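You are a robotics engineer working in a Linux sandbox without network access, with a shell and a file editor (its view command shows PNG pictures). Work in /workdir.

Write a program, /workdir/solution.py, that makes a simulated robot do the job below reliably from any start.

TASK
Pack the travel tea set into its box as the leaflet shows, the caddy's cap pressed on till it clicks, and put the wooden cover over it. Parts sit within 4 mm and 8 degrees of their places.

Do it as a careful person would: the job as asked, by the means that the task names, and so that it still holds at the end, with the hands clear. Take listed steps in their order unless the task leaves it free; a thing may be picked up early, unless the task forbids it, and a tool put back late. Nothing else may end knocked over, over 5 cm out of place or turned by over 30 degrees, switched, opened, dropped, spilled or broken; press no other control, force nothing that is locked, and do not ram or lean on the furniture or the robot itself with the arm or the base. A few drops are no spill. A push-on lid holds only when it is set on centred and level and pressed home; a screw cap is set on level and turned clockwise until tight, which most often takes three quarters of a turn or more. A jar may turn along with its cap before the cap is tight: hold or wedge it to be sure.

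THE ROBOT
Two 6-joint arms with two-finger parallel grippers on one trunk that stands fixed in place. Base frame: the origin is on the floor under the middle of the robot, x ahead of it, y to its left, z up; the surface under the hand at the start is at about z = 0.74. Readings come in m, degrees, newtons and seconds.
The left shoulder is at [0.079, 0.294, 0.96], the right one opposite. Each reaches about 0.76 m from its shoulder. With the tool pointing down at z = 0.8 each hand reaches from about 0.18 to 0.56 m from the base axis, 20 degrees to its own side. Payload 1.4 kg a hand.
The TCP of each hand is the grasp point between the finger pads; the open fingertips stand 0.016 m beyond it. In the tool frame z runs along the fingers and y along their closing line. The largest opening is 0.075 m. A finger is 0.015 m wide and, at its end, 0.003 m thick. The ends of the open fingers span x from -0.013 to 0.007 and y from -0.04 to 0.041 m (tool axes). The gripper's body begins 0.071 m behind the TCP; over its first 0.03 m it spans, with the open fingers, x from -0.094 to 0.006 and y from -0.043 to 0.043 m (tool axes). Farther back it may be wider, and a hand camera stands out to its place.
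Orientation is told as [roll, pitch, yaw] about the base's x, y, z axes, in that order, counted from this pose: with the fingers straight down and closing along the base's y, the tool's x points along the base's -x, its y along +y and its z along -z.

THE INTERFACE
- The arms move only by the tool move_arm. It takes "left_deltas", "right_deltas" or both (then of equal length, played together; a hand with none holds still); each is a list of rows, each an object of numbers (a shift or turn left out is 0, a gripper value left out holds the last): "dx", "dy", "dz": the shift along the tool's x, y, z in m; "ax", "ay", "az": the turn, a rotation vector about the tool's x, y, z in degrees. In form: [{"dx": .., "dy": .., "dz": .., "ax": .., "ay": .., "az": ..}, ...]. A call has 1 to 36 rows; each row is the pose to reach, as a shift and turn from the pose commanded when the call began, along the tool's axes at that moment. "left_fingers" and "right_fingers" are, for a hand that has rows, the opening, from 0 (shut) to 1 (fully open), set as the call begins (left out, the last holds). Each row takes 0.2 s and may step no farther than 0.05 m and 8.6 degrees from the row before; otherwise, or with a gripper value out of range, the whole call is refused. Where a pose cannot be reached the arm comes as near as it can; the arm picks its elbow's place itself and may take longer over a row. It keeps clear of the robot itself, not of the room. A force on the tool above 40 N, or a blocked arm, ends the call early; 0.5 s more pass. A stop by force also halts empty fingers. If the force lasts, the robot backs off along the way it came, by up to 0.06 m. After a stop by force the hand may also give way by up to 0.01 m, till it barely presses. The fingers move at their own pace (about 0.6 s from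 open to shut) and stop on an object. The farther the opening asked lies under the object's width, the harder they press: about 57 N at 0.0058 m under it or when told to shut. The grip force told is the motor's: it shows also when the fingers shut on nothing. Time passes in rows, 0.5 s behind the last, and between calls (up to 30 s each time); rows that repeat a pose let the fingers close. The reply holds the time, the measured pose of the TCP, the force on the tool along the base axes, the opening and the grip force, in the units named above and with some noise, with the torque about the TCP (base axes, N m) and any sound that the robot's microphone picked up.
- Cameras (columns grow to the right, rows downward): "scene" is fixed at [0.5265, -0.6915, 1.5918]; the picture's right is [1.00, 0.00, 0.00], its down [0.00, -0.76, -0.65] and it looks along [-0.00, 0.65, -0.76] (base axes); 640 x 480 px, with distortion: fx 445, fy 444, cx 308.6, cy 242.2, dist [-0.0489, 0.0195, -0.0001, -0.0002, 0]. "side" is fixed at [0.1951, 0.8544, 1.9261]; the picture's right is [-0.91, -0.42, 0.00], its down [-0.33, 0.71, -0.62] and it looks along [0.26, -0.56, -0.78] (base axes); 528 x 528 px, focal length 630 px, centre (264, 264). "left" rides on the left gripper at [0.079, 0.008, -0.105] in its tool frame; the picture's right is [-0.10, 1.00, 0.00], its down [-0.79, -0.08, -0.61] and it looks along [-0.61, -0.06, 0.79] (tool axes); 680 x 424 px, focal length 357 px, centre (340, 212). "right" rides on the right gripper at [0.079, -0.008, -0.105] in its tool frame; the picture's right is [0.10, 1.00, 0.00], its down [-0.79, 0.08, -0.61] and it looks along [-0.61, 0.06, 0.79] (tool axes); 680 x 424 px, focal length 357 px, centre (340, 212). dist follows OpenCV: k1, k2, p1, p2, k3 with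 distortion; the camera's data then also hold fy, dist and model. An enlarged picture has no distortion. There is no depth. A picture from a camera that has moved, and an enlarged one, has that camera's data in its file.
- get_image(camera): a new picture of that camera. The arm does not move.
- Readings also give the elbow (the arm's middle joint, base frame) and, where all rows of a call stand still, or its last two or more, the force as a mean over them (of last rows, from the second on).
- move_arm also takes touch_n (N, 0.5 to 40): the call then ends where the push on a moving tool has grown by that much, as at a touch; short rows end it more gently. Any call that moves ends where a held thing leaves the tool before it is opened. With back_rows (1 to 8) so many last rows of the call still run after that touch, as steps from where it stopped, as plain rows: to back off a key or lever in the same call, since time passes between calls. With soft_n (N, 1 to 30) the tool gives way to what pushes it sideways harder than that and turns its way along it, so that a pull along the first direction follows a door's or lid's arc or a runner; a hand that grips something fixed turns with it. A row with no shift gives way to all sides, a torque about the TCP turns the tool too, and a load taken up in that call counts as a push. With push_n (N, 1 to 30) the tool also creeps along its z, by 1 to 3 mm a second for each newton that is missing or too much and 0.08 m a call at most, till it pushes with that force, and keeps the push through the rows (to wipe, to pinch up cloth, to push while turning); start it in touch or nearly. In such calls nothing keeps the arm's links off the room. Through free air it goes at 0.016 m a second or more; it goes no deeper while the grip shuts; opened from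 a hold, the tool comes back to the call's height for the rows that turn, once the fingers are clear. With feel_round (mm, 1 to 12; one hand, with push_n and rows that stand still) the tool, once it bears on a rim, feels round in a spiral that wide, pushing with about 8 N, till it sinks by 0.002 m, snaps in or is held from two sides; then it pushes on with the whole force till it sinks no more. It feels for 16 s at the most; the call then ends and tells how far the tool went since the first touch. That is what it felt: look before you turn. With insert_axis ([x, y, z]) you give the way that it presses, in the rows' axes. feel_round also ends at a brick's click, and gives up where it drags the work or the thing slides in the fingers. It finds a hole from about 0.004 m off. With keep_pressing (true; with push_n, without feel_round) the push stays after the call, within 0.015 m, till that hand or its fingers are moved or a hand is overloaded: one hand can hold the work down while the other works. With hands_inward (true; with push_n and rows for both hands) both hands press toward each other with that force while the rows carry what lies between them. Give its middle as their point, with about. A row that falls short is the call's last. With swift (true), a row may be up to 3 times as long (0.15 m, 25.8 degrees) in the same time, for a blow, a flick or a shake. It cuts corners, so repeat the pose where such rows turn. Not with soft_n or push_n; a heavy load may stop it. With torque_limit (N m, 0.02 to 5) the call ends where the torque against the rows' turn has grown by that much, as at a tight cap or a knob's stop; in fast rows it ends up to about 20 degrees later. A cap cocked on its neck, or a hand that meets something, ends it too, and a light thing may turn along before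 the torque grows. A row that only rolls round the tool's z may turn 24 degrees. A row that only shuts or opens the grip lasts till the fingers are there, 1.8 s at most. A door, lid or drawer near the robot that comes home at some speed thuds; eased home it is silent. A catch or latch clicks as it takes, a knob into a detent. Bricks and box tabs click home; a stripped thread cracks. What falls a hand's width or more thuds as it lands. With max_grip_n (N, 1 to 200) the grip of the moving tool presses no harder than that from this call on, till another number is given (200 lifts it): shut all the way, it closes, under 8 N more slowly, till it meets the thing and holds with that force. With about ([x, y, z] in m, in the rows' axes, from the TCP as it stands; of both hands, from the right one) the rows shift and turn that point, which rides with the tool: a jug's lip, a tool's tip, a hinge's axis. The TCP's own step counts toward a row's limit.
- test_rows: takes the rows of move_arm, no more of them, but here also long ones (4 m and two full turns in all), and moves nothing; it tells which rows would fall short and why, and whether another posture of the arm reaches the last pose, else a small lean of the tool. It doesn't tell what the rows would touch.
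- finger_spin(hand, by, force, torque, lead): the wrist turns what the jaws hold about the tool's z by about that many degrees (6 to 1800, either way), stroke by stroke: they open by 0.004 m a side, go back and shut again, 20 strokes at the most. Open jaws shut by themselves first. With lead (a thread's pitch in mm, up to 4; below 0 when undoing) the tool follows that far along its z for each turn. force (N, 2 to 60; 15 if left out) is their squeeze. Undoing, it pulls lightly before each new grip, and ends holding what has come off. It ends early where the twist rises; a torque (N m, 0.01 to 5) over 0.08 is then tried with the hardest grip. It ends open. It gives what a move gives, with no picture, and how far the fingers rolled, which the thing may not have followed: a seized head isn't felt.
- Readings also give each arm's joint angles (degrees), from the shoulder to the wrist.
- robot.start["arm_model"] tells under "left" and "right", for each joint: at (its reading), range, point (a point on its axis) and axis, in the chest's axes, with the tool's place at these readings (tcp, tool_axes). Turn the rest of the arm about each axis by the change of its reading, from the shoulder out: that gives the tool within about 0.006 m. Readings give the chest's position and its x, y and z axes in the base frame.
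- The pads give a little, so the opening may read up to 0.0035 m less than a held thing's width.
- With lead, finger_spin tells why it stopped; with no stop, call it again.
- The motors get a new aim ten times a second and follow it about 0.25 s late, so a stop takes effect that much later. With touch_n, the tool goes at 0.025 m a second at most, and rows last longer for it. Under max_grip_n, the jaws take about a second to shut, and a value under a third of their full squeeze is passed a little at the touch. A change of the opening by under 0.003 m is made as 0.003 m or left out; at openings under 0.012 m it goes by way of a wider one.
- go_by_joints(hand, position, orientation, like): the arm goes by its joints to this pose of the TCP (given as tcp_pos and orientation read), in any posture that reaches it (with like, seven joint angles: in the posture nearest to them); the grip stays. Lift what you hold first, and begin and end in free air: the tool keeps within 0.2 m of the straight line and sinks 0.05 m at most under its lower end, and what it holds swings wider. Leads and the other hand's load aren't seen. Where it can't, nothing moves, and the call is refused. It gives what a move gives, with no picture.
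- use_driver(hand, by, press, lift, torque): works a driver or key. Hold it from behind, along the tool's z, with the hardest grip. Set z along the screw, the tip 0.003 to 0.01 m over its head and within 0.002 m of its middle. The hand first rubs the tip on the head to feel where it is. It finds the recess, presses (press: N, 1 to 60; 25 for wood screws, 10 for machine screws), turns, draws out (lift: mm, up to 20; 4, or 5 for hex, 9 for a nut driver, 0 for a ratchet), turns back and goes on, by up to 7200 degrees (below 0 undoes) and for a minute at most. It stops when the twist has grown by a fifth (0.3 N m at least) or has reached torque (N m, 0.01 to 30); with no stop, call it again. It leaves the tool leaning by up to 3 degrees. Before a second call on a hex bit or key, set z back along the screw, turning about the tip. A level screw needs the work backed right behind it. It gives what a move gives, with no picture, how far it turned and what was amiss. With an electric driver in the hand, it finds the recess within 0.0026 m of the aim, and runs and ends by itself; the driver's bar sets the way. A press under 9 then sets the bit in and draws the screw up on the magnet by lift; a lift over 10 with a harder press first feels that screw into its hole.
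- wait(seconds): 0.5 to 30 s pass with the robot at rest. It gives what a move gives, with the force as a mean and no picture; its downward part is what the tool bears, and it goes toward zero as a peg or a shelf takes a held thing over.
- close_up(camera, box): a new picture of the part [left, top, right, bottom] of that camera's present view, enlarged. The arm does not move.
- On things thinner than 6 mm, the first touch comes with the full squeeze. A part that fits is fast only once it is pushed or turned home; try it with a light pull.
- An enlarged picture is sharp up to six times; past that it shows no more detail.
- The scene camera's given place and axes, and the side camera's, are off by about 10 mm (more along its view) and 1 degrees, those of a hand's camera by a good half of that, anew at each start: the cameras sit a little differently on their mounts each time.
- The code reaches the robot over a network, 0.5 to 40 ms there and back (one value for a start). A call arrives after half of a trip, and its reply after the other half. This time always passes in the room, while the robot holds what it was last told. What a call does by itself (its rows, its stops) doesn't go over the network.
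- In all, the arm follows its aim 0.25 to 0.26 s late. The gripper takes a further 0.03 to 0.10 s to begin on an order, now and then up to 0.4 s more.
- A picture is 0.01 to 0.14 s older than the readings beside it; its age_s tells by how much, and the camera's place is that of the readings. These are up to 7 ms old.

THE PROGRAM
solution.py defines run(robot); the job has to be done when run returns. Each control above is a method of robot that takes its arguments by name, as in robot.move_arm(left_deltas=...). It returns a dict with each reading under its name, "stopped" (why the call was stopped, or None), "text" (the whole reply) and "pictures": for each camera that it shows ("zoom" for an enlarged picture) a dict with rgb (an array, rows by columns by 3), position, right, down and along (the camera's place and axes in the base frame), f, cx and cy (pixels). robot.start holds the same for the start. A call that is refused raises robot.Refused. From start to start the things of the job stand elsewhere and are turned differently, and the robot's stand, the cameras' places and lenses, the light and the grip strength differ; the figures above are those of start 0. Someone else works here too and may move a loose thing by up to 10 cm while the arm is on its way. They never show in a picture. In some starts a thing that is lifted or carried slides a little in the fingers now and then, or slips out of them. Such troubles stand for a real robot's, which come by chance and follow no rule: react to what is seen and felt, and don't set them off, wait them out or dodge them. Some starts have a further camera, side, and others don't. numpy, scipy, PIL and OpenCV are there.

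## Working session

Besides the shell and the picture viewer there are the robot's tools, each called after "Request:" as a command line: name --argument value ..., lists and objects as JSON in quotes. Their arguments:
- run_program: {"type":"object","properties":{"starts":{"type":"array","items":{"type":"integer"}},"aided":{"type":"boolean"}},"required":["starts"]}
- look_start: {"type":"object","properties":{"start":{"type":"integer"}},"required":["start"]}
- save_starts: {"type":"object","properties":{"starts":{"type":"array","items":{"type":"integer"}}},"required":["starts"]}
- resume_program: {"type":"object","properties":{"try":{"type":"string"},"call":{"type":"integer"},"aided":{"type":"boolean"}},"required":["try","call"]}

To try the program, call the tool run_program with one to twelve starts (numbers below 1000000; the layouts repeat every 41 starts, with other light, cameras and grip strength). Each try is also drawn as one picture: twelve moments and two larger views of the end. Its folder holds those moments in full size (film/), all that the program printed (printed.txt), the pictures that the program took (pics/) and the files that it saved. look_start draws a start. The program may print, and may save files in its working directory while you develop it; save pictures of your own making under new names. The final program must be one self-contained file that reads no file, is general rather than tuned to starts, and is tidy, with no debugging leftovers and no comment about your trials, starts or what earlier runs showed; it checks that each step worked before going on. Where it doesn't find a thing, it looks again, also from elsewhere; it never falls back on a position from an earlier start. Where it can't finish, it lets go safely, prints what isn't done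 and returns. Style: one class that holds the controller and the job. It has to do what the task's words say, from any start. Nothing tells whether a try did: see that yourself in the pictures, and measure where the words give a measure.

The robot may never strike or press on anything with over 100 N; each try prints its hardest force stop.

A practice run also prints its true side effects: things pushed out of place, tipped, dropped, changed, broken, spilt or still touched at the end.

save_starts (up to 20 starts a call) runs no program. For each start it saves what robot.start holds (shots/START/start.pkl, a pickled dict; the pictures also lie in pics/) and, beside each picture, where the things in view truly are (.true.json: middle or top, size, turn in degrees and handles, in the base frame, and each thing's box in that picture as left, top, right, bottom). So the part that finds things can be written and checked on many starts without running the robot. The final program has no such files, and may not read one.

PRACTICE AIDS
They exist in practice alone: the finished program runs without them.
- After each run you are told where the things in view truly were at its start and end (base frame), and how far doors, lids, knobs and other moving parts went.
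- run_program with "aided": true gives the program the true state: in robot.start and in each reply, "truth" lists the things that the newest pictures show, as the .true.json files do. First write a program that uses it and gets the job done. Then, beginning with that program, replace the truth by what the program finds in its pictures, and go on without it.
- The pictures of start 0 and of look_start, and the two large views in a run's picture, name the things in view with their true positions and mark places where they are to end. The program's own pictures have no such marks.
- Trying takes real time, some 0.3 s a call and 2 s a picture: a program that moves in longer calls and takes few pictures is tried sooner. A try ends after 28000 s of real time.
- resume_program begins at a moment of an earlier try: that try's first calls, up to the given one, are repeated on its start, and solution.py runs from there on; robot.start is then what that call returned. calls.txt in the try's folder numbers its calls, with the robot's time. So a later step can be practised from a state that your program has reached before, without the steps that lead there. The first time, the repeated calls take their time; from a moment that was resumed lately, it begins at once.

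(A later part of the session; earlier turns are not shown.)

```bash
cd /workdir; wc -l src/*; sed -n 1,450p src/f_job.py
```

```text
   92 src/a_geom.py
  106 src/b_shapebits.py
  144 src/c_models.py
  257 src/d_vision.py
   76 src/e_kin.py
  920 src/f_job.py
 1595 total


# --------------------------------------------------------------------- job

TABLE, TRAY, ABOVE_PARTS = 0.74, 0.744, 0.822
SIGHT = unit(np.array([-0.45, 0, 0.89]))

# For each joint: its stiffness in N m, the weight of the arm that it bears as if at the hand in N,
# how far it trails its command without load, the smallest step worth asking of it, and its play.
STIFFNESS = np.array([80, 80, 80, 10, 10, 10])
OWN_WEIGHT = np.array([0, 16, 15, 1.75, 1.75, 0])
FRICTION = np.array([0.18, 0.18, 0.05, 0.3, 0.27, 0.24]) * DEG
LEAST_STEP = np.array([0.04, 0.08, 0.08, 0.08, 0.2, 0.2]) * DEG
BACKLASH = np.array([0.13, 0, 0, 0, 0.04, 0.12]) * DEG

# How each thing is held, in mm: height and width where the pads meet it, how far
# that spot lies behind the fingertips, and the opening before.
GRASPS = {kind: Record(height=height * MM, width=width * MM, bite=bite * MM, opening=opening * MM)
          for kind, (height, width, bite, opening) in dict(
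              bowl=(49, 64, 17, 75), lid=(25, 18, 9, 40), jug=(61, 56, 18, 75), cup=(31, 50, 12, 68),
              caddy=(39, 46, 13, 64), cap=(11, 46, 6, 62), tongs=(15, 16, 11, 36),
              cover=(BAR_HEIGHT, 12, 16, 29)).items()}

# Where each thing sits on its base, the height at which it enters, the play there
# and how far above its seat it is let go, in mm.
SEATS = {pair: Record(frame=pose(np.r_[spot, height] * MM), depth=(entry - height) * MM, play=play * MM, rest=rest * MM)
         for pair, (spot, height, entry, play, rest) in {
             ("bowl", "box"): (HOLES["bowl"][0], SLAB_TOP, FOAM_TOP, 2.5, -1),
             ("lid", "bowl"): ((0, 0), 44, 50, 2, -1),
             ("jug", "box"): (HOLES["jug"][0], SLAB_TOP, FOAM_TOP, 2.5, -1),
             ("cup", "box"): (HOLES["cup"][0], SLAB_TOP, FOAM_TOP, 2.5, -1),
             ("cup", "cup"): ((0, 0), 10, 32, 2.5, 5),
             ("caddy", "box"): (HOLES["caddy"][0], SLAB_TOP, FOAM_TOP, 1.4, -1),
             ("cap", "caddy"): ((0, 0), 49.4, 59.5, 1.4, -1),
             ("tongs", "box"): (CRADLE, FOAM_TOP, CRADLE_TOP, 2.4, -1),
             ("cover", "box"): ((0, 0), SLAB_TOP, FOAM_TOP, 2, -4)}.items()}

LEAFLET = [("bowl", "box"), ("lid", "bowl"), ("jug", "box"), ("cup", "box"), *[("cup", "cup")] * 3,
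           ("caddy", "box"), ("cap", "caddy"), ("tongs", "box"), ("cover", "box")]
RELEASE, COVER_WEIGHT = 12 * MM, 3.6
KEYED = ("jug", "tongs", "cover")
GOOD_FIT = dict(box=0.7, cover=0.6, bowl=0.5, lid=0.55, jug=0.5, cup=0.45, caddy=0.55, cap=0.55, tongs=0.6)


def droop(chain, angles):
    """How far each joint gives way for each newton that hangs from the hand."""
    return forward(chain, angles)[1][:, 2] / STIFFNESS


def pad_spot(grasp):
    """The point between the pads, in the tool frame, that is to meet the thing."""
    return np.array([0.35 * MM, 0, 14.4 * MM]) - grasp.bite * np.array([0.36, 0, 0.93])


class Trouble(Exception):
    """A step didn't work out."""


class BoxMoved(Trouble):
    """The box isn't where it was last seen."""


class Thing:
    """What is known of one object; home is where it was found, base what it is packed on."""

    def __init__(self, kind, frame):
        self.kind, self.shape, self.frame, self.home, self.base = kind, SHAPES[kind], frame, frame, None
        self.turn_sigma = 3 if kind in ("tongs", "cover") else 0.01
        self.checked = False


class Packer:
    """Drives the two arms and packs the box."""

    def __init__(self, robot):
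        self.robot = robot
        self.arms = [self.make_arm("left", 1), self.make_arm("right", -1)]
        self.box = Thing("box", upright((0.49, -0.05, TABLE)))
        self.things = []
        self.sightings = []
        self.spots = []
        self.watching = None
        self.clicked = False
        self.reply = robot.start
        self.note()

    # ---- the arms

    def make_arm(self, hand, side):
        chain = read_arm(self.robot.start, hand)
        mount = inverse(chain.tool) @ camera_of(self.robot.start["pictures"][hand])
        return Record(hand=hand, side=side, chain=chain, told_mount=mount, mount=mount, errors=np.zeros(12),
                      angles=chain.zero, command=chain.zero, slack=np.zeros(6), sag=np.zeros(6),
                      load=None, grip=None, origin=None, weight=0.0, adrift=False)

    def note(self):
        for arm in self.arms:
            angles, position, orientation, arm.width = (
                self.reply[f"{arm.hand}_{name}"] for name in ("joint angles", "tcp_pos", "orientation", "width"))
            told = pose(position, Rotation.from_euler("xyz", orientation, degrees=True).as_matrix() * [-1, 1, -1])
            self.track(arm, np.array(angles)[JOINTS] * DEG, 0.03 * DEG, told, 0.04 * DEG)

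    def track(self, arm, angles, angle_noise, told, turn_noise):
        """Blends joint readings and a told pose, and works out where the tool really is."""
        frames, effects = forward(arm.chain, angles)
        weights = 1 / np.repeat([0.12 * MM, turn_noise], 3)
        slopes, misses = effects[0] * weights[:, None], pose_errors(told[None], frames)[0] * weights
        angles = angles + np.linalg.solve(slopes.T @ slopes + np.eye(6) / angle_noise ** 2, slopes.T @ misses)
        arm.slack = np.clip(arm.slack + angles - arm.angles, -BACKLASH, BACKLASH)
        arm.angles = angles
        arm.tool = true_tools(arm.chain, angles - arm.slack, arm.errors)[0]
        if arm.load:
            arm.load.frame = arm.tool @ arm.grip

    def solve(self, arm, tools, margin=1.5 * DEG):
        """Joint angles that really bring the tool to these poses, and the distance left to each."""
        offsets, flange = arm.errors[:6], nudged(np.eye(4), arm.errors[6:])
        limits = arm.chain.limits + [margin, -margin] + offsets[:, None]
        angles, left = backward(arm.chain, np.array(tools) @ inverse(flange), limits, arm.angles + offsets)
        return angles - offsets, left

    def send(self, arm, commands, opening=None, **options):
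        """Commands rows of joint angles."""
        rows = [arm.command]
        for command in np.clip(commands, *(arm.chain.limits + np.array([0.3, -0.3]) * DEG).T):
            step = difference(*forward(arm.chain, [rows[-1], command])[0])
            pieces = 1 + int(max(np.linalg.norm(step[:3]) / 0.04, np.linalg.norm(step[3:]) / (7 * DEG)))
            rows += list(np.linspace(rows[-1], command, pieces + 1)[1:])
        if opening is not None:
            options[f"{arm.hand}_fingers"] = float(np.clip(opening / OPENING, 0, 1))
        for first in range(0, len(rows) - 1, 36):
            start, *aims = forward(arm.chain, rows[first:first + 37])[0]
            steps = [difference(start, aim) / np.repeat([1, DEG], 3) for aim in aims]
            deltas = [dict(zip(("dx", "dy", "dz", "ax", "ay", "az"), map(float, step))) for step in steps]
            self.reply = self.robot.move_arm(**{f"{arm.hand}_deltas": deltas}, **options)
            self.note()
            self.clicked |= any(sound in self.reply.get("heard", "") for sound in ("snap", "click"))
            arm.command = rows[first + len(aims)]
            arm.adrift |= "out of reach" in self.reply["text"]
            if self.reply["stopped"]:
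                arm.command, arm.adrift = arm.angles, False
                # An arm that merely sags under its load can be reported as blocked.
                if arm.weight and "blocked" in self.reply["stopped"] and np.abs(rows[-1] - arm.angles).max() < 10 * DEG:
                    return
                raise Trouble(f"the {arm.hand} arm stopped: {self.reply['stopped']}")

    def rest(self, arm):
        """Commands the arm to be where it is, whatever it was told before."""
        arm.command = arm.angles + arm.weight * droop(arm.chain, arm.angles)[0]
        arm.sag, arm.adrift = np.zeros(6), False
        told = forward(arm.chain, arm.command)[0][0]
        orientation = Rotation.from_matrix(told[:3, :3] * [-1, 1, -1]).as_euler("xyz", degrees=True)
        with suppress(self.robot.Refused):
            self.reply = self.robot.go_by_joints(hand=arm.hand, position=told[:3, 3].tolist(),
                                                 orientation=orientation.tolist(),
                                                 like=np.insert(arm.command / DEG, 2, 0).tolist())
            self.note()

    def drive(self, arm, path, opening=None, touching=False):
        """Takes the joints along a path, leading each by its load, friction and backlash."""
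        give = droop(arm.chain, [arm.angles, *path])
        frictions = FRICTION + 0.11 * np.abs(give) * (OWN_WEIGHT + arm.weight)
        last, slack, most = arm.angles - arm.slack, arm.slack, frictions[0] + 0.1 * DEG
        trailing = np.clip(arm.command - arm.angles - arm.sag - arm.weight * give[0], -most, most)
        heading, commands = np.zeros(6), []
        for angles, friction, yielding in zip(path, frictions[1:], give[1:]):
            way = np.sign(angles - last) * (np.abs(angles - last) > np.where(heading, 0.02 * DEG, LEAST_STEP))
            last, heading = np.where(way, angles, last), np.where(way, way, heading)
            lead = heading * np.maximum(friction, heading * trailing * (len(path) < 9)) + arm.weight * yielding
            slack = np.where(way, way * BACKLASH, slack)
            commands.append(last + slack + arm.sag + lead)
        self.send(arm, commands + commands[-1:], opening)
        surprise = arm.command - arm.angles - arm.sag - lead
        if touching or self.reply["stopped"]:
            return
        if arm.adrift or np.abs(surprise).max() > 3.5 * DEG:
            self.rest(arm)
            if np.linalg.norm(true_tools(arm.chain, path[-1], arm.errors)[0, :3, 3] - arm.tool[:3, 3]) > 0.015:
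                raise Trouble(f"the {arm.hand} arm fell short")
            return
        usual = np.clip(surprise, -0.4 * DEG, 0.4 * DEG)
        arm.sag = arm.sag + surprise - usual + 0.3 * usual * (heading != 0)

    def bear(self, arm, weight):
        """Takes up a weight, or hands it over to what the load stands on, without moving."""
        change, arm.weight = (weight - arm.weight) * droop(arm.chain, arm.angles)[0], weight
        if change.any():
            self.send(arm, np.linspace(arm.command, arm.command + change, 7)[1:])

    def move(self, arm, *goals, pace=0.012, touching=False):
        """Moves the tool along straight lines through the goals."""
        path, left = self.solve(arm, glide(arm.tool, goals, pace))
        if left[-1] > 3 * MM or left.max() > 15 * MM:
            raise Trouble(f"the {arm.hand} arm can't reach there")
        self.drive(arm, path, touching=touching)

    def lower(self, arm, depth, touching=False):
        self.move(arm, shifted(arm.tool, -depth * UP), pace=0.005, touching=touching)

    def lift(self, arm, height):
        self.move(arm, shifted(arm.tool, height * UP))

    def set_fingers(self, arm, opening):
        self.send(arm, [arm.command], opening)

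    def clearance(self, arm, tools, width, skip=(), load=None):
        """How far hand and load keep from the table and the things, at each of the tool poses."""
        fingers = finger_points(width)
        if load:
            fingers = np.vstack([fingers, carry(arm.grip, load.shape.edges[::3, :3])])
        tools = np.array(tools)
        points = np.vstack([fingers, BULK]) @ tools[:, :3, :3].transpose(0, 2, 1) + tools[:, None, :3, 3]
        gaps = points[..., 2] - np.r_[np.full(len(fingers), TRAY - 15 * MM), np.full(len(BULK), TRAY + 12 * MM)]
        for shape, frame in self.bodies(arm.load, *skip):
            gaps = np.minimum(gaps, shape.body(carry(inverse(frame), points)))
        return gaps.min(1)

    def bodies(self, *skip):
        return [(thing.shape, thing.frame) for thing in self.things if thing not in skip]

    def travel(self, arm, goal, opening=None):
        self.take_turn(arm)
        self.drive(arm, self.route(arm, goal, max(arm.width, opening or 0)), opening)

    def route(self, arm, goal, width):
        """A path that goes up, across and down, no higher than is needed to clear everything."""
        if self.solve(arm, [goal])[1][0] > 3 * MM:
            raise Trouble(f"the {arm.hand} arm can't reach there")
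        ends = [arm.tool, goal]
        margin = 0.035 if arm.weight else 0.018
        for level in min(end[2, 3] for end in ends) + np.arange(0, 0.25, 0.012):
            corners = [shifted(end, max(0, level - end[2, 3]) * UP) for end in ends]
            across = true_tools(arm.chain, self.solve(arm, glide(corners[0], corners[1:], 0.015))[0], arm.errors)
            if self.clearance(arm, across, width, load=arm.load).min() > (margin if level < 1.0 else margin / 2):
                way = [corner for corner, end in zip(corners, ends) if corner[2, 3] > end[2, 3] + MM]
                return self.solve(arm, glide(arm.tool, [*way, goal], 0.028))[0]
        raise Trouble(f"the {arm.hand} arm finds no free way")

    def park(self, arm):
        aside = tool_pose((0.29, arm.side * 0.45, 0.96), 10 * DEG, arm.side * 25 * DEG)
        self.drive(arm, self.route(arm, aside, arm.width))

    def take_turn(self, arm):
        """Gets the other arm out of this one's way."""
        other = self.other(arm)
        if other is not self.watching and (other.tool[0, 3] > 0.33 or other.side * other.tool[1, 3] < 0.4):
            self.park(other)

    def other(self, arm):
        return self.arms[arm is self.arms[0]]

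    def nearer(self, point):
        return self.arms[int(point[1] < 0)]

    def bearing(self, arm, point):
        x, y, _ = point - arm.chain.points[0]
        return np.arctan2(y, x)

    # ---- looking

    def look(self, arm, zoom=None, times=3):
        """A view from the hand's camera; zoom is a point to enlarge so many times."""
        if arm is self.watching:
            zoom, times = self.box.frame[:3, 3] + 0.04 * UP, 1.6
        if zoom is None:
            picture = self.robot.get_image(camera=arm.hand)["pictures"][arm.hand]
        else:
            whole = make_view(self.robot.start["pictures"][arm.hand], arm.tool @ arm.mount)
            half = whole.centre / times
            middle = np.clip(project(whole, zoom), half, 2 * whole.centre - half)
            window = [float(value) for value in (*(middle - half), *(middle + half))]
            picture = self.robot.close_up(camera=arm.hand, box=window)["pictures"]["zoom"]
        self.track(arm, arm.angles, 0.3 * DEG, camera_of(picture) @ inverse(arm.told_mount), 0.02 * DEG)
        view = make_view(picture, arm.tool @ arm.mount)
        hide_hand(view, arm.tool, arm.width)
        if arm is self.watching and self.other(arm).load:
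            hide(view, carry(self.other(arm).tool, np.vstack([BULK, finger_points(0.012)])))
        return view

    def viewpoint(self, arm, point, distance, tilt, swing, roll):
        """A tool pose that looks at a point from as steeply above as the arm can; angles in degrees."""
        heading = self.bearing(arm, point) + swing * DEG
        tools = [tool_pose((0, 0, 0), angle * DEG, heading, roll * DEG) for angle in range(tilt, 56, 4)]
        tools = [shifted(tool, point - carry(tool, arm.told_mount[:3, 3] + distance * SIGHT)) for tool in tools]
        tools = [shifted(tool, max(0, ABOVE_PARTS + 0.03 - tool[2, 3]) * UP) for tool in tools]
        usable = (self.solve(arm, tools, 6 * DEG)[1] < MM) & (self.clearance(arm, tools, OPENING) > 0.02)
        if not usable.any():
            raise Trouble(f"the {arm.hand} hand finds no place to look from")
        return tools[usable.argmax()]

    def look_at(self, arm, point, distance, tilt=0, swing=0, roll=0):
        self.travel(arm, self.viewpoint(arm, point, distance, tilt, swing, roll), 0.0)
        return self.look(arm)

    def measure(self, view, thing, sigma, *guesses, reaches=(14, 9, 6, 4, 3, 2.5)):
        """The thing's pose in the view, if it is near where it is expected or near a guess."""
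        return settle(view, thing.shape, guesses or [thing.frame], sigma, self.bodies(thing), reaches)

    # ---- calibration

    def calibrate(self):
        for arm in self.arms:
            arm.mount, quality = fit_mount(self.robot.start["pictures"][arm.hand], arm.told_mount, arm.width)
            self.park(arm)
            if quality < 0.7:
                picture = self.robot.get_image(camera=arm.hand)["pictures"][arm.hand]
                arm.mount, quality = fit_mount(picture, arm.told_mount, arm.width)
            if quality < 0.6:
                raise Trouble(f"the {arm.hand} camera doesn't make out its fingers")
        self.persist(self.calibrate_arms, 3)
        self.box.home = self.box.frame
        self.things.append(self.box)

    def calibrate_arms(self):
        self.sightings = []
        for arm in self.arms:
            self.add_sighting(arm, self.seek_box(arm))
            for distance, tilt, swing, roll in ((0.32, 20, -40, 0), (0.3, 34, -15, 0), (0.3, 34, 20, 0),
                                                (0.33, 0, 40, 0), (0.31, 20, 0, -40), (0.31, 20, 0, 40)):
                view = self.look_at(arm, self.box.frame[:3, 3], distance, tilt, swing, roll)
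                match = self.spot_box(view, self.box.frame, 0.05)
                if match:
                    self.add_sighting(arm, match)
            if sum(sighting.arm is arm for sighting in self.sightings) < 5:
                raise Trouble(f"the {arm.hand} camera got too few views of the box")

    def seek_box(self, arm):
        for shift in ((0, 0, 0), (0, 0.1, 0), (0, -0.1, 0), (-0.08, 0, 0)):
            guess = shifted(self.box.frame, shift)
            match = self.spot_box(self.look_at(arm, guess[:3, 3], 0.38, 12), guess, 0.16)
            if match:
                return match
        raise Trouble("the box is nowhere to be seen")

    def spot_box(self, view, guess, span):
        """Finds the box, with what is packed in it, within span of the guess."""
        def around(frame):
            change = frame @ inverse(self.box.frame)
            return [(thing.shape, change @ thing.frame if thing.base else thing.frame)
                    for thing in self.things if thing is not self.box]

        def best(frames, reaches=(14, 9, 6, 4, 3, 2.5)):
            fits = [fit([view], self.box.shape, frame, spread(30, 30, 5, 8), around(frame), reaches) for frame in frames]
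            return max(fits, key=support)
        match = best([guess])
        if match.quality < 0.9:
            places = search(view, self.box.shape, guess, span, np.arange(-18, 19, 6) * DEG, 4.0, count=4)
            rough = best([guess, *places], (24, 18, 14, 10, 7, 5, 4, 3, 2.5)).frame
            match = best([nudged(rough, np.array([0, 0, 0, x, y, 0]) * DEG) for x in (-3, 0, 3) for y in (-3, 0, 3)])
        packed = any(thing.base for thing in self.things)
        return match if match.quality > (0.75 if packed else 0.82) and match.seen > 0.4 else None

    def add_sighting(self, arm, match):
        """Finds the joint and flange errors of both arms, and the box, that explain all sightings."""
        self.sightings.append(Record(arm=arm, angles=arm.angles - arm.slack, tool=inverse(match.frame) @ arm.tool))
        prior, noise = np.r_[np.full(6, 3 * DEG), spread(3, 3, 1.5, 1.5)], spread(0.7, 0.7, 0.15, 0.2)

        def box_at(values):
            return upright((*values[24:26], TABLE), values[26])

        def misses(values):
            rows = [values[:24] / np.tile(prior, 2)]
            for each, errors in zip(self.arms, values[:24].reshape(2, 12)):
                own = [sighting for sighting in self.sightings if sighting.arm is each]
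                if own:
                    seen = box_at(values) @ np.array([sighting.tool for sighting in own])
                    rows.append(pose_errors(seen, true_tools(each.chain, [s.angles for s in own], errors)) / noise)
            return np.concatenate([row.ravel() for row in rows])
        values = np.r_[self.arms[0].errors, self.arms[1].errors, self.box.frame[:2, 3], yaw_of(self.box.frame)]
        result = least_squares(misses, values, x_scale=0.01)
        if np.abs(result.fun).max() > 5:
            self.box.frame = levelled(match.frame, TABLE)
            raise Trouble("the views of the box don't agree")
        self.box.frame = box_at(result.x)
        for each, errors in zip(self.arms, result.x[:24].reshape(2, 12)):
            each.errors = errors
            each.tool = true_tools(each.chain, each.angles - each.slack, errors)[0]

    # ---- finding the parts

    def loose(self, *kinds):
        return [thing for thing in self.things if thing.kind in kinds and not thing.base]

    def missing(self):
        """The kinds of parts of which fewer are known than the leaflet shows."""
        kinds = [kind for kind, _ in LEAFLET[:-1]]
        return [kind for kind in dict.fromkeys(kinds)
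                if sum(thing.kind == kind for thing in self.things) < kinds.count(kind)]

    def survey(self, spots):
        """Looks round each spot in turn, and then from other sides, until all parts are known."""
        for shift, distance, swing in ((0.015, 0.36, 0), (-0.05, 0.33, 15), (0.03, 0.33, -25), (0, 0.4, 35)):
            for spot in spots:
                if self.missing():
                    arm = self.nearer(spot - self.box.frame[:3, 3])
                    view = self.look_at(arm, spot + (shift, 0, 0.02), distance, swing=swing * arm.side)
                    self.find_parts(arm, view, spot)

    def find_parts(self, arm, view, spot):
        finds = []
        for kind in self.missing():
            yaws = np.arange(-24, 25, 6) * DEG if kind == "tongs" else (0,)
            for place in search(view, SHAPES[kind], upright(spot), 0.16, yaws, 2.5, self.bodies(), 8 if kind == "cup" else 3):
                match = fit([view], SHAPES[kind], place, spread(8, 2, 0.5, 8), self.bodies())
                if match.quality > 0.6 * GOOD_FIT[kind] and match.seen > 0.4:
                    finds.append((support(match), Thing(kind, levelled(match.frame, spot[2]))))
        for _, thing in sorted(finds, key=lambda find: -find[0]):
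            if thing.kind in self.missing() and not any(overlap(thing, other) for other in self.things):
                close = self.look(arm, zoom=carry(thing.frame, thing.shape.height / 2 * UP))
                match = self.measure(close, thing, spread(4, 2, 0.5, 4))
                if match.quality > GOOD_FIT[thing.kind] and match.seen > 0.4:
                    thing.frame = thing.home = levelled(match.frame, spot[2])
                    self.things.append(thing)

    def find_cover(self):
        arm = self.nearer(self.box.frame[:3, 3])
        for shift, swing in (((0.22, 0, 0), 0), ((0.22, 0, 0), -25 * arm.side), ((0.25, 0.1, 0), 0), ((0.25, -0.1, 0), 0)):
            guess = shifted(self.box.frame, shift)
            view = self.look_at(arm, guess[:3, 3] + 0.06 * UP, 0.42, 12, swing)
            places = search(view, SHAPES["cover"], guess, 0.12, np.arange(-18, 19, 6) * DEG, 3.0, self.bodies(), 5)
            match = best_fit([view], SHAPES["cover"], places, spread(15, 3, 0.6, 8), self.bodies())
            if match.quality > GOOD_FIT["cover"] and match.seen > 0.5:
                self.things.append(Thing("cover", levelled(match.frame, TABLE)))
                return
        raise Trouble("the cover is nowhere to be seen")

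    def refresh(self, view):
        """Forgets a loose thing near the camera that has gone from its place."""
        for thing in self.loose(*GRASPS):
            if np.linalg.norm(thing.frame[:3, 3] - view.camera[:3, 3]) < 0.33:
                match = self.measure(view, thing, spread(4, 2, 1, 4))
                if match.seen > 0.7 and match.quality < 0.45 * GOOD_FIT[thing.kind]:
                    self.lose(thing)

    def forget(self, thing):
        self.things.remove(thing)
        self.spots.insert(0, np.r_[thing.frame[:2, 3], TRAY])

    def lose(self, thing):
        self.forget(thing)
        raise Trouble(f"the {thing.kind} isn't where it was")

    def read_spout(self, arm, jug):
        """Turns the jug's frame to where its spout points."""
        middle = carry(jug.frame, 0.05 * UP)
        for swing in (0, 30, -30):
            self.look_at(arm, middle, 0.26, 0, swing)
            view = self.look(arm, zoom=middle)
            match = self.measure(view, jug, spread(4, 2, 1, 0.01), reaches=(30, 20, 14, 9, 6, 4, 3, 2.5))
            if match.quality < GOOD_FIT["jug"]:
```

```bash
cd /workdir; sed -n 450,925p src/f_job.py
```

```text
            if match.quality < GOOD_FIT["jug"]:
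                self.lose(jug)
            yaw, score = spout_yaw(view, match.frame, self.bodies(jug))
            if score > 7:
                jug.frame = jug.frame @ upright((0, 0, 0), yaw)
                return
        raise Trouble("the jug's spout can't be made out")

    # ---- planning

    def merits(self, arm, tools, width, skip):
        """Rates tool poses by room, reach and comfort; those below zero won't do."""
        tools = np.array(tools)
        outward = unit((tools[:, :3, 3] - arm.chain.points[0]) * [1, 1, 0])
        angles, left = self.solve(arm, tools, 5 * DEG)
        stretch = self.solve(arm, shifted(tools, 0.07 * UP + 0.015 * outward), 5 * DEG)[1]
        room = np.minimum(*(self.clearance(arm, shifted(tools, height * UP), width, skip) for height in (0, 0.02)))
        merit = 50 + np.minimum(room, 0.014) / MM - stretch / MM - 0.03 * np.abs(angles[:, 5]) / DEG
        return np.where((left < MM) & (room > 2 * MM), merit, -100)

    def plan(self, thing, start, end, base=None):
        """The arm, and the tool's pose in the thing's frame, that best suit both ends of a move."""
        grasp = GRASPS[thing.kind]
        headings = dict(jug=[*range(-135, -40, 10), *range(45, 140, 10)], tongs=[-90, 90])
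        tilts = np.arange(14, 63, 4)[:, None]
        # The tongs are taken a little off their middle, so that the camera sees both their ends.
        spot = (-0.01 * (thing.kind == "tongs"), 0, grasp.height)
        holds = [upright((0, 0, 0), heading * DEG) @ tool_pose(spot, tilt * DEG, 0) @ pose(-pad_spot(grasp))
                 for tilt in tilts.ravel() for heading in headings.get(thing.kind, range(-180, 180, 12))]
        best = Record(merit=0)
        for arm in self.arms:
            if max(np.linalg.norm(frame[:2, 3] - arm.chain.points[0, :2]) for frame in (start, end)) < 0.72:
                taking = self.merits(arm, start @ holds, grasp.opening, [thing]).reshape(len(tilts), -1)
                setting = self.merits(arm, end @ holds, grasp.width + RELEASE, [thing, base]).reshape(len(tilts), -1)
                if thing.kind not in KEYED:
                    setting = setting.max(1, keepdims=True)
                merit = taking + setting - 0.15 * tilts - 4 * np.maximum(tilts - 44, 0)
                merit = np.where(np.minimum(taking, setting) > 0, np.maximum(merit, 1), 0)
                if merit.max() > best.merit:
                    best = Record(merit=merit.max(), arm=arm, hold=holds[merit.argmax()])
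        return best

    def plan_relay(self, thing, seat, base):
        """The best move to a spot in front of the box, judged also by the move from there to the seat."""
        best = Record(merit=0)
        for y in (-0.07, 0, 0.07):
            place = np.maximum(carry(self.box.frame, (-0.165, y, 0)), (0.29, -1, 0))
            for yaw in (0, -20, 20) if thing.kind == "tongs" else (0,):
                spot = upright(place, yaw_of(seat) + yaw * DEG)
                outline = carry(spot, thing.shape.edges[:, :3])
                if min(shape.body(carry(inverse(frame), outline)).min() for shape, frame in self.bodies(thing)) > 0.02:
                    first = self.plan(thing, thing.frame, spot)
                    first.merit, first.spot = min(first.merit, self.plan(thing, spot, seat, base).merit), spot
                    best = max(best, first, key=lambda option: option.merit)
        return best

    def strain(self, arm, tools):
        """How far the tool would hang from its command with the cover, as a share of what the robot allows."""
        angles = self.solve(arm, tools)[0]
        lags = pose_errors(forward(arm.chain, angles + COVER_WEIGHT * droop(arm.chain, angles))[0], tools)
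        return np.maximum(np.linalg.norm(lags[:, :3], axis=1) / 0.085, np.linalg.norm(lags[:, 3:], axis=1) / (13 * DEG))

    def plan_cover(self, cover):
        """The arm, and the hold on the bar from the side, that suit both ends of the move."""
        grasp, seat = GRASPS["cover"], self.box.frame @ SEATS["cover", "box"].frame
        choices = [(tilt, skew, roll) for tilt in range(32, 75, 3) for skew in range(-32, 33, 8) for roll in (-90, 90)]
        holds = [tool_pose(grasp.height * UP, tilt * DEG, 0, roll * DEG) @ pose(rotation=turn([0, skew * DEG, 0]))
                 @ pose(-pad_spot(grasp)) for tilt, skew, roll in choices]
        options = []
        for arm in self.arms:
            taking, setting = cover.frame @ holds, seat @ holds
            outward = unit((cover.frame[:3, 3] - arm.chain.points[0]) * [1, 1, 0])
            needed = [shifted(taking, 0.004 * outward), shifted(taking, 0.04 * UP), setting, shifted(setting, 0.1 * UP)]
            reach = np.max([self.solve(arm, tools, 5 * DEG)[1] for tools in needed], 0)
            stretch = self.solve(arm, shifted(taking, 0.1 * UP + 0.02 * outward), 10 * DEG)[1]
            room = self.clearance(arm, taking, grasp.opening)
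            merit = 50 + np.minimum(room, 0.007) / MM * 3 - stretch / MM - np.abs(choices) @ [0.15, 0.1, 0]
            merit -= 100 * np.maximum(np.maximum(self.strain(arm, taking), self.strain(arm, setting)) - 0.88, 0)
            merit = np.where((reach < MM) & (room > 2 * MM), np.maximum(merit, 1), 0)
            options.append((merit.max(), arm, holds[merit.argmax()]))
        merit, arm, hold = max(options, key=lambda option: option[0])
        if merit <= 0:
            raise Trouble("no hand can take the cover to its place")
        return arm, hold

    def seat_yaw(self, arm, base):
        """How the load is to be turned on its base: as the leaflet shows, or as suits the arm."""
        thing = arm.load
        if thing.kind in KEYED:
            return 0
        seat = base.frame @ SEATS[thing.kind, base.kind].frame
        yaws = np.arange(-180, 180, 6) * DEG
        tools = [seat @ upright((0, 0, 0), yaw) @ inverse(arm.grip) for yaw in yaws]
        merits = self.merits(arm, tools, arm.width + RELEASE, [base])
        if merits.max() < 0:
            raise Trouble(f"the {thing.kind} can't be set down as it is held")
        return yaws[merits.argmax()]

    # ---- picking and placing

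    def pick(self, arm, thing, hold):
        grasp = GRASPS[thing.kind]
        if thing.kind == "cover":
            way, clear, high = -(thing.frame @ hold)[:3, 2], grasp.bite + 0.018, grasp.bite + 0.045
        else:
            way, clear = UP, thing.shape.height - grasp.height + grasp.bite + 0.01
            high = max(clear + 0.015, ABOVE_PARTS + grasp.bite - thing.frame[2, 3] - grasp.height)
        self.travel(arm, shifted(thing.frame @ hold, high * way + 0.005 * UP), grasp.opening)
        view = self.look(arm)
        self.refresh(view)
        self.follow(view, thing)
        self.move(arm, shifted(thing.frame @ hold, clear * way))
        miss = np.zeros(3)
        for _ in range(3):
            self.follow(self.look(arm), thing)
            goal = thing.frame @ hold
            aim = shifted(goal, -np.clip(0.7 * miss, -3 * MM, 3 * MM))
            self.move(arm, shifted(aim, clear * way), aim, pace=0.007)
            miss = arm.tool[:3, 3] - goal[:3, 3]
            if np.linalg.norm(miss) < (5 if thing.kind == "cover" else 3) * MM:
                break
            self.move(arm, shifted(arm.tool, clear * way))
        else:
            raise Trouble(f"the fingers don't get round the {thing.kind}")
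        self.set_fingers(arm, 0)
        if not -7 * MM < arm.width - grasp.width < 4 * MM:
            self.let_go(arm, thing)
            raise Trouble(f"the {thing.kind} isn't gripped")
        arm.load, arm.origin, arm.grip = thing, arm.tool, inverse(arm.tool) @ thing.frame
        arm.grip = shifted(arm.grip, [0, -carry(arm.grip, grasp.height * UP)[1], 0])
        self.bear(arm, COVER_WEIGHT * (thing.kind == "cover"))
        self.lift(arm, 0.02)
        self.see_load(arm, self.look(arm))

    def follow(self, view, thing):
        match = self.measure(view, thing, spread(4, 2.5, 1.5, thing.turn_sigma))
        if match.quality < GOOD_FIT[thing.kind]:
            self.lose(thing)
        thing.frame = match.frame if lean_of(match.frame) > 4 * DEG else levelled(match.frame, match.frame[2, 3])

    def see_load(self, arm, view, *guesses):
        """Measures how the load sits in the fingers, where it may have slid."""
        thing = arm.load
        if arm.width < GRASPS[thing.kind].width - 9 * MM:
            arm.load = None
            self.lose(thing)
        sigma = spread(3, 3, 3, thing.turn_sigma) * ([0.2, 0.7, 0.7, 1, 0.25, 0.25] if thing.kind == "tongs" else 1)
        match = self.measure(view, thing, sigma, thing.frame, *guesses)
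        if match.quality < 0.85:
            slid = slides(view, thing.shape, arm.tool, arm.grip, self.bodies(thing))
            other = best_fit([view], thing.shape, slid, sigma, self.bodies(thing), (4, 3, 2.5, 2.5))
            if thing.kind == "cover":
                rolled = [thing.frame @ pose(BAR_HEIGHT * MM * UP, turn([0, angle * DEG, 0])) @ pose(-BAR_HEIGHT * MM * UP)
                          for angle in (-15, -10, -5, 5, 10, 15)]
                other = max(other, self.measure(view, thing, sigma, *rolled), key=support)
            if other.quality > match.quality + 0.05 and other.count > 0.9 * match.count:
                match = other
        if match.quality < GOOD_FIT[thing.kind] * (0.8 if thing.kind == "tongs" else 1):
            raise Trouble(f"the {thing.kind} can't be made out in the fingers")
        thing.frame, arm.grip = match.frame, inverse(arm.tool) @ match.frame

    def see_base(self, view, base):
        """Where the base is in this view, and the correction that the box shows for the view."""
        match = self.measure(view, self.box, spread(3, 0.2, 0.1, 1) if self.watching else spread(3, 2, 0.5, 0.7))
        if match.quality < GOOD_FIT["box"]:
            raise BoxMoved("the box isn't where it was")
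        correction = match.frame @ inverse(self.box.frame)
        if base is self.box:
            return match.frame, correction
        hole = carry(match.frame, SEATS["cup", "box"].frame[:3, 3])
        match = self.measure(view, base, spread(1, 0.7, 0.7, 0.01), correction @ base.frame, reaches=(6, 4, 3, 2.5))
        frame = match.frame if match.quality > GOOD_FIT[base.kind] else correction @ base.frame
        if base.kind == "cup":
            # Nested cups have some play, which is used to keep the stack over its hole.
            frame = shifted(frame, 0.7 * (hole - frame[:3, 3]) * [1, 1, 0])
        return frame, correction

    def follow_box(self, match):
        """Takes the box, and all that is packed in it, to be where it has now been seen."""
        if not match:
            raise Trouble("the box is out of sight")
        change = levelled(match.frame, TABLE) @ inverse(self.box.frame)
        for thing in self.things:
            if thing.base or thing is self.box:
                thing.frame = change @ thing.frame

    def deliver(self, arm, base, eye):
        """Places the load, watched by the camera of the arm eye; goes after the box if that is moved."""
        place = self.place_cover if arm.load.kind == "cover" else self.place
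        try:
            place(arm, base, eye)
        except BoxMoved:
            self.lift(arm, 0.06 if eye is arm else max(0.0, ABOVE_PARTS + 0.03 - arm.load.frame[2, 3]))
            self.follow_box(self.spot_box(self.look(eye), self.box.frame, 0.12))
            place(arm, base, eye)

    def sight(self, arm, base, eye, spot):
        """Looks where the load's seat is, and how far the load is from it."""
        view = self.look(eye)
        self.see_load(arm, view, *[base.frame @ spot] * (eye is not arm))
        target = self.see_base(view, base)[0] @ spot
        return target, difference(target, arm.load.frame)

    def place(self, arm, base, eye):
        """Brings the load over its seat, lines it up and lowers it."""
        thing = arm.load
        seat = SEATS[thing.kind, base.kind]
        spot = seat.frame @ upright((0, 0, 0), self.seat_yaw(arm, base))
        self.travel(arm, shifted(base.frame @ spot, (seat.depth + 0.022) * UP) @ inverse(arm.grip))
        for attempt in range(16):
            target, miss = self.sight(arm, base, eye, spot)
            gap, lean = miss[2] - seat.depth, np.linalg.norm(miss[3:5])
            twist = abs(miss[5]) * thing.shape.radius * (thing.kind in KEYED)
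            if miss[2] < max(seat.rest, 0) + 2 * MM and lean * thing.shape.radius < 2.5 * MM:
                return
            if thing.kind == "cap" and gap < -2 * MM:
                return
            allowed = seat.play * (0.55 + 0.04 * attempt)
            straight = lean < 2 * DEG and lean * thing.shape.radius < 2 * MM and twist < 0.7 * allowed
            if straight and np.hypot(np.linalg.norm(miss[:2]), twist) < allowed and -MM < gap < 5 * MM:
                self.insert(arm, seat, gap)
                continue
            hover = shifted(target, (seat.depth + 2.5 * MM) * UP)
            goal = shifted(arm.tool, hover[:3, 3] - thing.frame[:3, 3]) if straight else hover @ inverse(arm.grip)
            raised = [shifted(arm.tool, (0.012 - gap) * UP)] * bool(gap < 0.008)
            self.move(arm, *raised, shifted(goal, 0.012 * UP), goal, pace=0.006)
        raise Trouble(f"the {thing.kind} doesn't go into its place")

    def place_cover(self, arm, box, eye):
        """Hooks one corner of the cover over the foam, draws it up to the foam and lets the rest down."""
        cover, seat = arm.load, SEATS["cover", "box"]
        outward = np.array([-1, eye.side, 0])
        corner, tipping = outward * [0.085, 0.124, 0], np.array([-eye.side * 3, -4, 0]) * DEG

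        def holding(target, offset, height, tipped):
            low = pose(corner + offset * MM * outward + height * MM * UP, turn(tipped * tipping))
            return target @ low @ pose(-corner) @ inverse(arm.grip)
        self.travel(arm, holding(box.frame @ seat.frame, 0, 95, 0))
        for attempt in range(14):
            target, miss = self.sight(arm, box, eye, seat.frame)
            if miss[2] + np.abs(miss[3:5]) @ [0.124, 0.085] < seat.depth - 4 * MM:
                return
            if attempt % 2:
                way = ((3.5, 13, 1), (3.5, 5, 1), (-2.5, 5, 1), (-2.5, 2, 0.5), (-1.5, 0, 0), (0, -5, 0))
                self.move(arm, *(holding(target, *stage) for stage in way), pace=0.004, touching=True)
            else:
                raised = [shifted(arm.tool, 0.02 * UP)] * bool(attempt)
                self.move(arm, *raised, holding(target, 0, 35, 0), holding(target, 3.5, 19, 1), pace=0.008)
        raise Trouble("the cover doesn't go into its place")

    def insert(self, arm, seat, gap):
        """Lowers the load onto its seat, unless it lands on the edge."""
        entry = arm.tool[2, 3] - gap
        self.lower(arm, gap + min(6 * MM, seat.depth + MM), touching=True)
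        rest = arm.tool[2, 3] - (entry - seat.depth) - seat.rest
        if entry - arm.tool[2, 3] > 2.5 * MM and rest > 1.5 * MM:
            self.lower(arm, rest, touching=True)

    def let_go(self, arm, thing):
        self.bear(arm, 0)
        arm.load = None
        self.set_fingers(arm, GRASPS[thing.kind].width + RELEASE)
        self.withdraw(arm)

    def withdraw(self, arm):
        """Draws the fingers off a thing: upward, or backward where they lie one over the other."""
        self.move(arm, shifted(arm.tool, 0.035 * (-arm.tool[:3, 2] if abs(arm.tool[2, 1]) > 0.45 else UP)))

    def put_back(self, arm):
        """Sets the load down at its home, or else as and where it was taken."""
        thing = arm.load
        goal = thing.home @ inverse(arm.grip)
        if self.solve(arm, [goal, shifted(goal, 0.03 * UP)])[1].max() > MM:
            goal = arm.origin
        if np.linalg.norm(goal[:2, 3] - arm.tool[:2, 3]) > 0.02:
            with suppress(Trouble):
                self.lift(arm, 0.03)
            self.travel(arm, shifted(goal, 0.012 * UP))
        self.move(arm, shifted(goal, -MM * UP), pace=0.005, touching=True)
        thing.frame = levelled(thing.frame, thing.home[2, 3])
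        self.let_go(arm, thing)

    def seated(self, view, thing):
        """Whether a thing sits in its place on its base; None if it isn't made out."""
        try:
            frame, correction = self.see_base(view, thing.base)
        except BoxMoved:
            if self.measure(view, self.box, spread(3, 2, 0.5, 0.7)).seen < 0.25:
                return None
            raise
        seat = frame @ SEATS[thing.kind, thing.base.kind].frame
        proper = seat @ upright((0, 0, 0), yaw_of(thing.frame) - yaw_of(seat))
        verdict = None
        for sigma, guesses in ((spread(2, 0.4, 1, thing.turn_sigma), [proper]),
                               (spread(3, 3, 3, thing.turn_sigma), [proper, thing.frame])):
            match = self.measure(view, thing, sigma, *guesses)
            if not verdict and match.quality > GOOD_FIT[thing.kind] and match.seen > 0.3:
                thing.frame, miss = inverse(correction) @ match.frame, difference(seat, match.frame)
                askew = np.linalg.norm(miss[3:5]) > 5 * DEG or (thing.kind in KEYED and abs(miss[5]) > 6 * DEG)
                verdict = not askew and np.linalg.norm(miss[:2]) < 3.5 * MM and abs(miss[2]) < 2.5 * MM
        return verdict

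    def inspect(self, arm, *things):
        """Checks that things sit in their places, and looks from elsewhere at any that don't seem to."""
        view = self.look(arm)
        for thing in things:
            verdicts = [self.seated(view, thing)]
            for swing in (0, 30, -30):
                if not verdicts[-1]:
                    middle = carry(thing.frame, thing.shape.height / 2 * UP)
                    view = self.look_at(arm, middle, 0.25 + thing.shape.radius, 10, swing)
                    verdicts.append(self.seated(view, thing))
            if not verdicts[-1]:
                thing.base = None
                if all(verdict is None for verdict in verdicts):
                    self.lose(thing)
                raise Trouble(f"the {thing.kind} doesn't sit in its place")
            thing.checked = True

    # ---- the job

    def next_step(self):
        """The kind of thing that the leaflet packs next and what it goes on, or None."""
        top = dict(box=self.box)
        for kind, base in LEAFLET:
            packed = [thing for thing in self.things if thing.kind == kind and thing.base is top[base]]
            if not packed:
                return kind, top[base]
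            top[kind] = packed[0]
        return None

    def take_stock(self):
        if not self.loose("cover"):
            self.find_cover()
        beside = np.r_[self.box.home[:2, 3], TRAY]
        self.survey(self.spots + [beside + shift for shift in ((0, -0.3, 0), (0, 0.3, 0))])
        self.spots = []
        if self.missing():
            raise Trouble(f"no {self.missing()[0]} is to be seen")

    def pack(self, kind, base):
        thing = min(self.loose(kind), key=lambda thing: np.linalg.norm(thing.frame[:2, 3] - base.frame[:2, 3]))
        if kind == "jug":
            self.read_spout(self.nearer(thing.frame[:3, 3] - self.box.frame[:3, 3]), thing)
        seat = base.frame @ SEATS[kind, base.kind].frame
        plan = self.plan(thing, thing.frame, seat, base)
        if plan.merit < 110:
            relay = self.plan_relay(thing, seat, base)
            if relay.merit > plan.merit + 5:
                self.pick(relay.arm, thing, relay.hold)
                thing.home = relay.spot
                self.put_back(relay.arm)
                plan = self.plan(thing, thing.frame, seat, base)
        if not plan.merit:
            raise Trouble(f"no hand can take the {kind} to its place")
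        arm = plan.arm
        self.pick(arm, thing, plan.hold)
        self.clicked = False
        self.deliver(arm, base, arm)
        if kind == "cap":
            self.press_cap(arm)
        thing.base, thing.checked = base, False
        self.let_go(arm, thing)
        self.check(arm, thing)

    def check(self, arm, thing):
        if thing.kind == "jug":
            self.read_spout(arm, thing)
        self.inspect(arm, thing)

    def press_cap(self, arm):
        """Presses harder and harder till the cap clicks, then eases off."""
        start = arm.tool
        for depth in np.arange(18, 75, 8) * MM:
            if not self.clicked:
                self.drive(arm, self.solve(arm, [shifted(start, -depth * UP)] * 2)[0], touching=True)
        self.send(arm, [arm.angles + arm.sag] * 2)
        if not self.clicked:
            raise Trouble("the cap doesn't click")

    def watch(self, eye):
        """Sets a hand's camera beside the box, and takes out of its pose what error the box shows."""
        self.look_at(eye, self.box.frame[:3, 3] - 0.01 * UP, 0.48, 24, -eye.side * 12)
        self.watching = eye
        match = self.spot_box(self.look(eye), self.box.frame, 0.05)
        if not match or np.linalg.norm(match.frame[:3, 3] - self.box.frame[:3, 3]) > 6 * MM:
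            raise BoxMoved("the box isn't where it was")
        error = inverse(eye.tool) @ self.box.frame @ inverse(match.frame) @ eye.tool
        eye.errors[6:] = difference(np.eye(4), nudged(np.eye(4), eye.errors[6:]) @ error)

    def put_on_cover(self):
        cover = self.loose("cover")[0]
        arm, hold = self.plan_cover(cover)
        eye = self.other(arm)
        self.look_at(eye, self.box.frame[:3, 3], 0.33, 10)
        bases = [thing.base for thing in self.things]
        self.inspect(eye, *[thing for thing in self.things if thing.base and thing not in bases])
        self.watch(eye)
        self.pick(arm, cover, hold)
        self.deliver(arm, self.box, eye)
        cover.base, cover.checked = self.box, False
        self.let_go(arm, cover)
        self.inspect(eye, cover)
        self.watching = None

    def unchecked(self):
        return [thing for thing in self.things if thing.base and not thing.checked]

    def advance(self):
        if self.unchecked():
            return self.check(self.closest_to_box(), self.unchecked()[0])
        self.take_stock()
        kind, base = self.next_step()
        return self.put_on_cover() if kind == "cover" else self.pack(kind, base)

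    def closest_to_box(self):
        return min(self.arms, key=lambda arm: np.linalg.norm(arm.tool[:3, 3] - self.box.frame[:3, 3]))

    def free_hands(self):
        self.watching = None
        for arm in self.arms:
            if arm.load and arm.width > GRASPS[arm.load.kind].width - 9 * MM:
                self.put_back(arm)
            elif arm.load:
                self.forget(arm.load)
            arm.load = None
            if self.clearance(arm, [arm.tool], 0)[0] < 5 * MM:
                self.withdraw(arm)

    def recover(self):
        self.free_hands()
        self.follow_box(self.seek_box(self.closest_to_box()))

    def persist(self, step, tries, remedy=None):
        for attempt in range(tries):
            try:
                if attempt and remedy:
                    remedy()
                return step()
            except Trouble as trouble:
                if attempt == tries - 1:
                    raise
                print(f"Trying again, as {trouble}.")

    def work(self):
        while self.next_step() or self.unchecked():
            self.persist(self.advance, 5, self.recover)
        for arm in self.arms:
            self.park(arm)

    def run(self):
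        try:
            self.calibrate()
            self.work()
        except (Trouble, self.robot.Refused) as trouble:
            self.give_up(trouble)

    def give_up(self, trouble):
        """Lets go safely and tells what isn't done."""
        step = self.next_step()
        print(f"Stopped, as {trouble}.", f"Not done: the {step[0]} and all that follows it." if step else "")
        with suppress(Trouble, self.robot.Refused):
            self.persist(self.free_hands, 3)
        for arm in self.arms:
            if not arm.load:
                with suppress(Trouble, self.robot.Refused):
                    self.park(arm)


def run(robot):
    Packer(robot).run()
```

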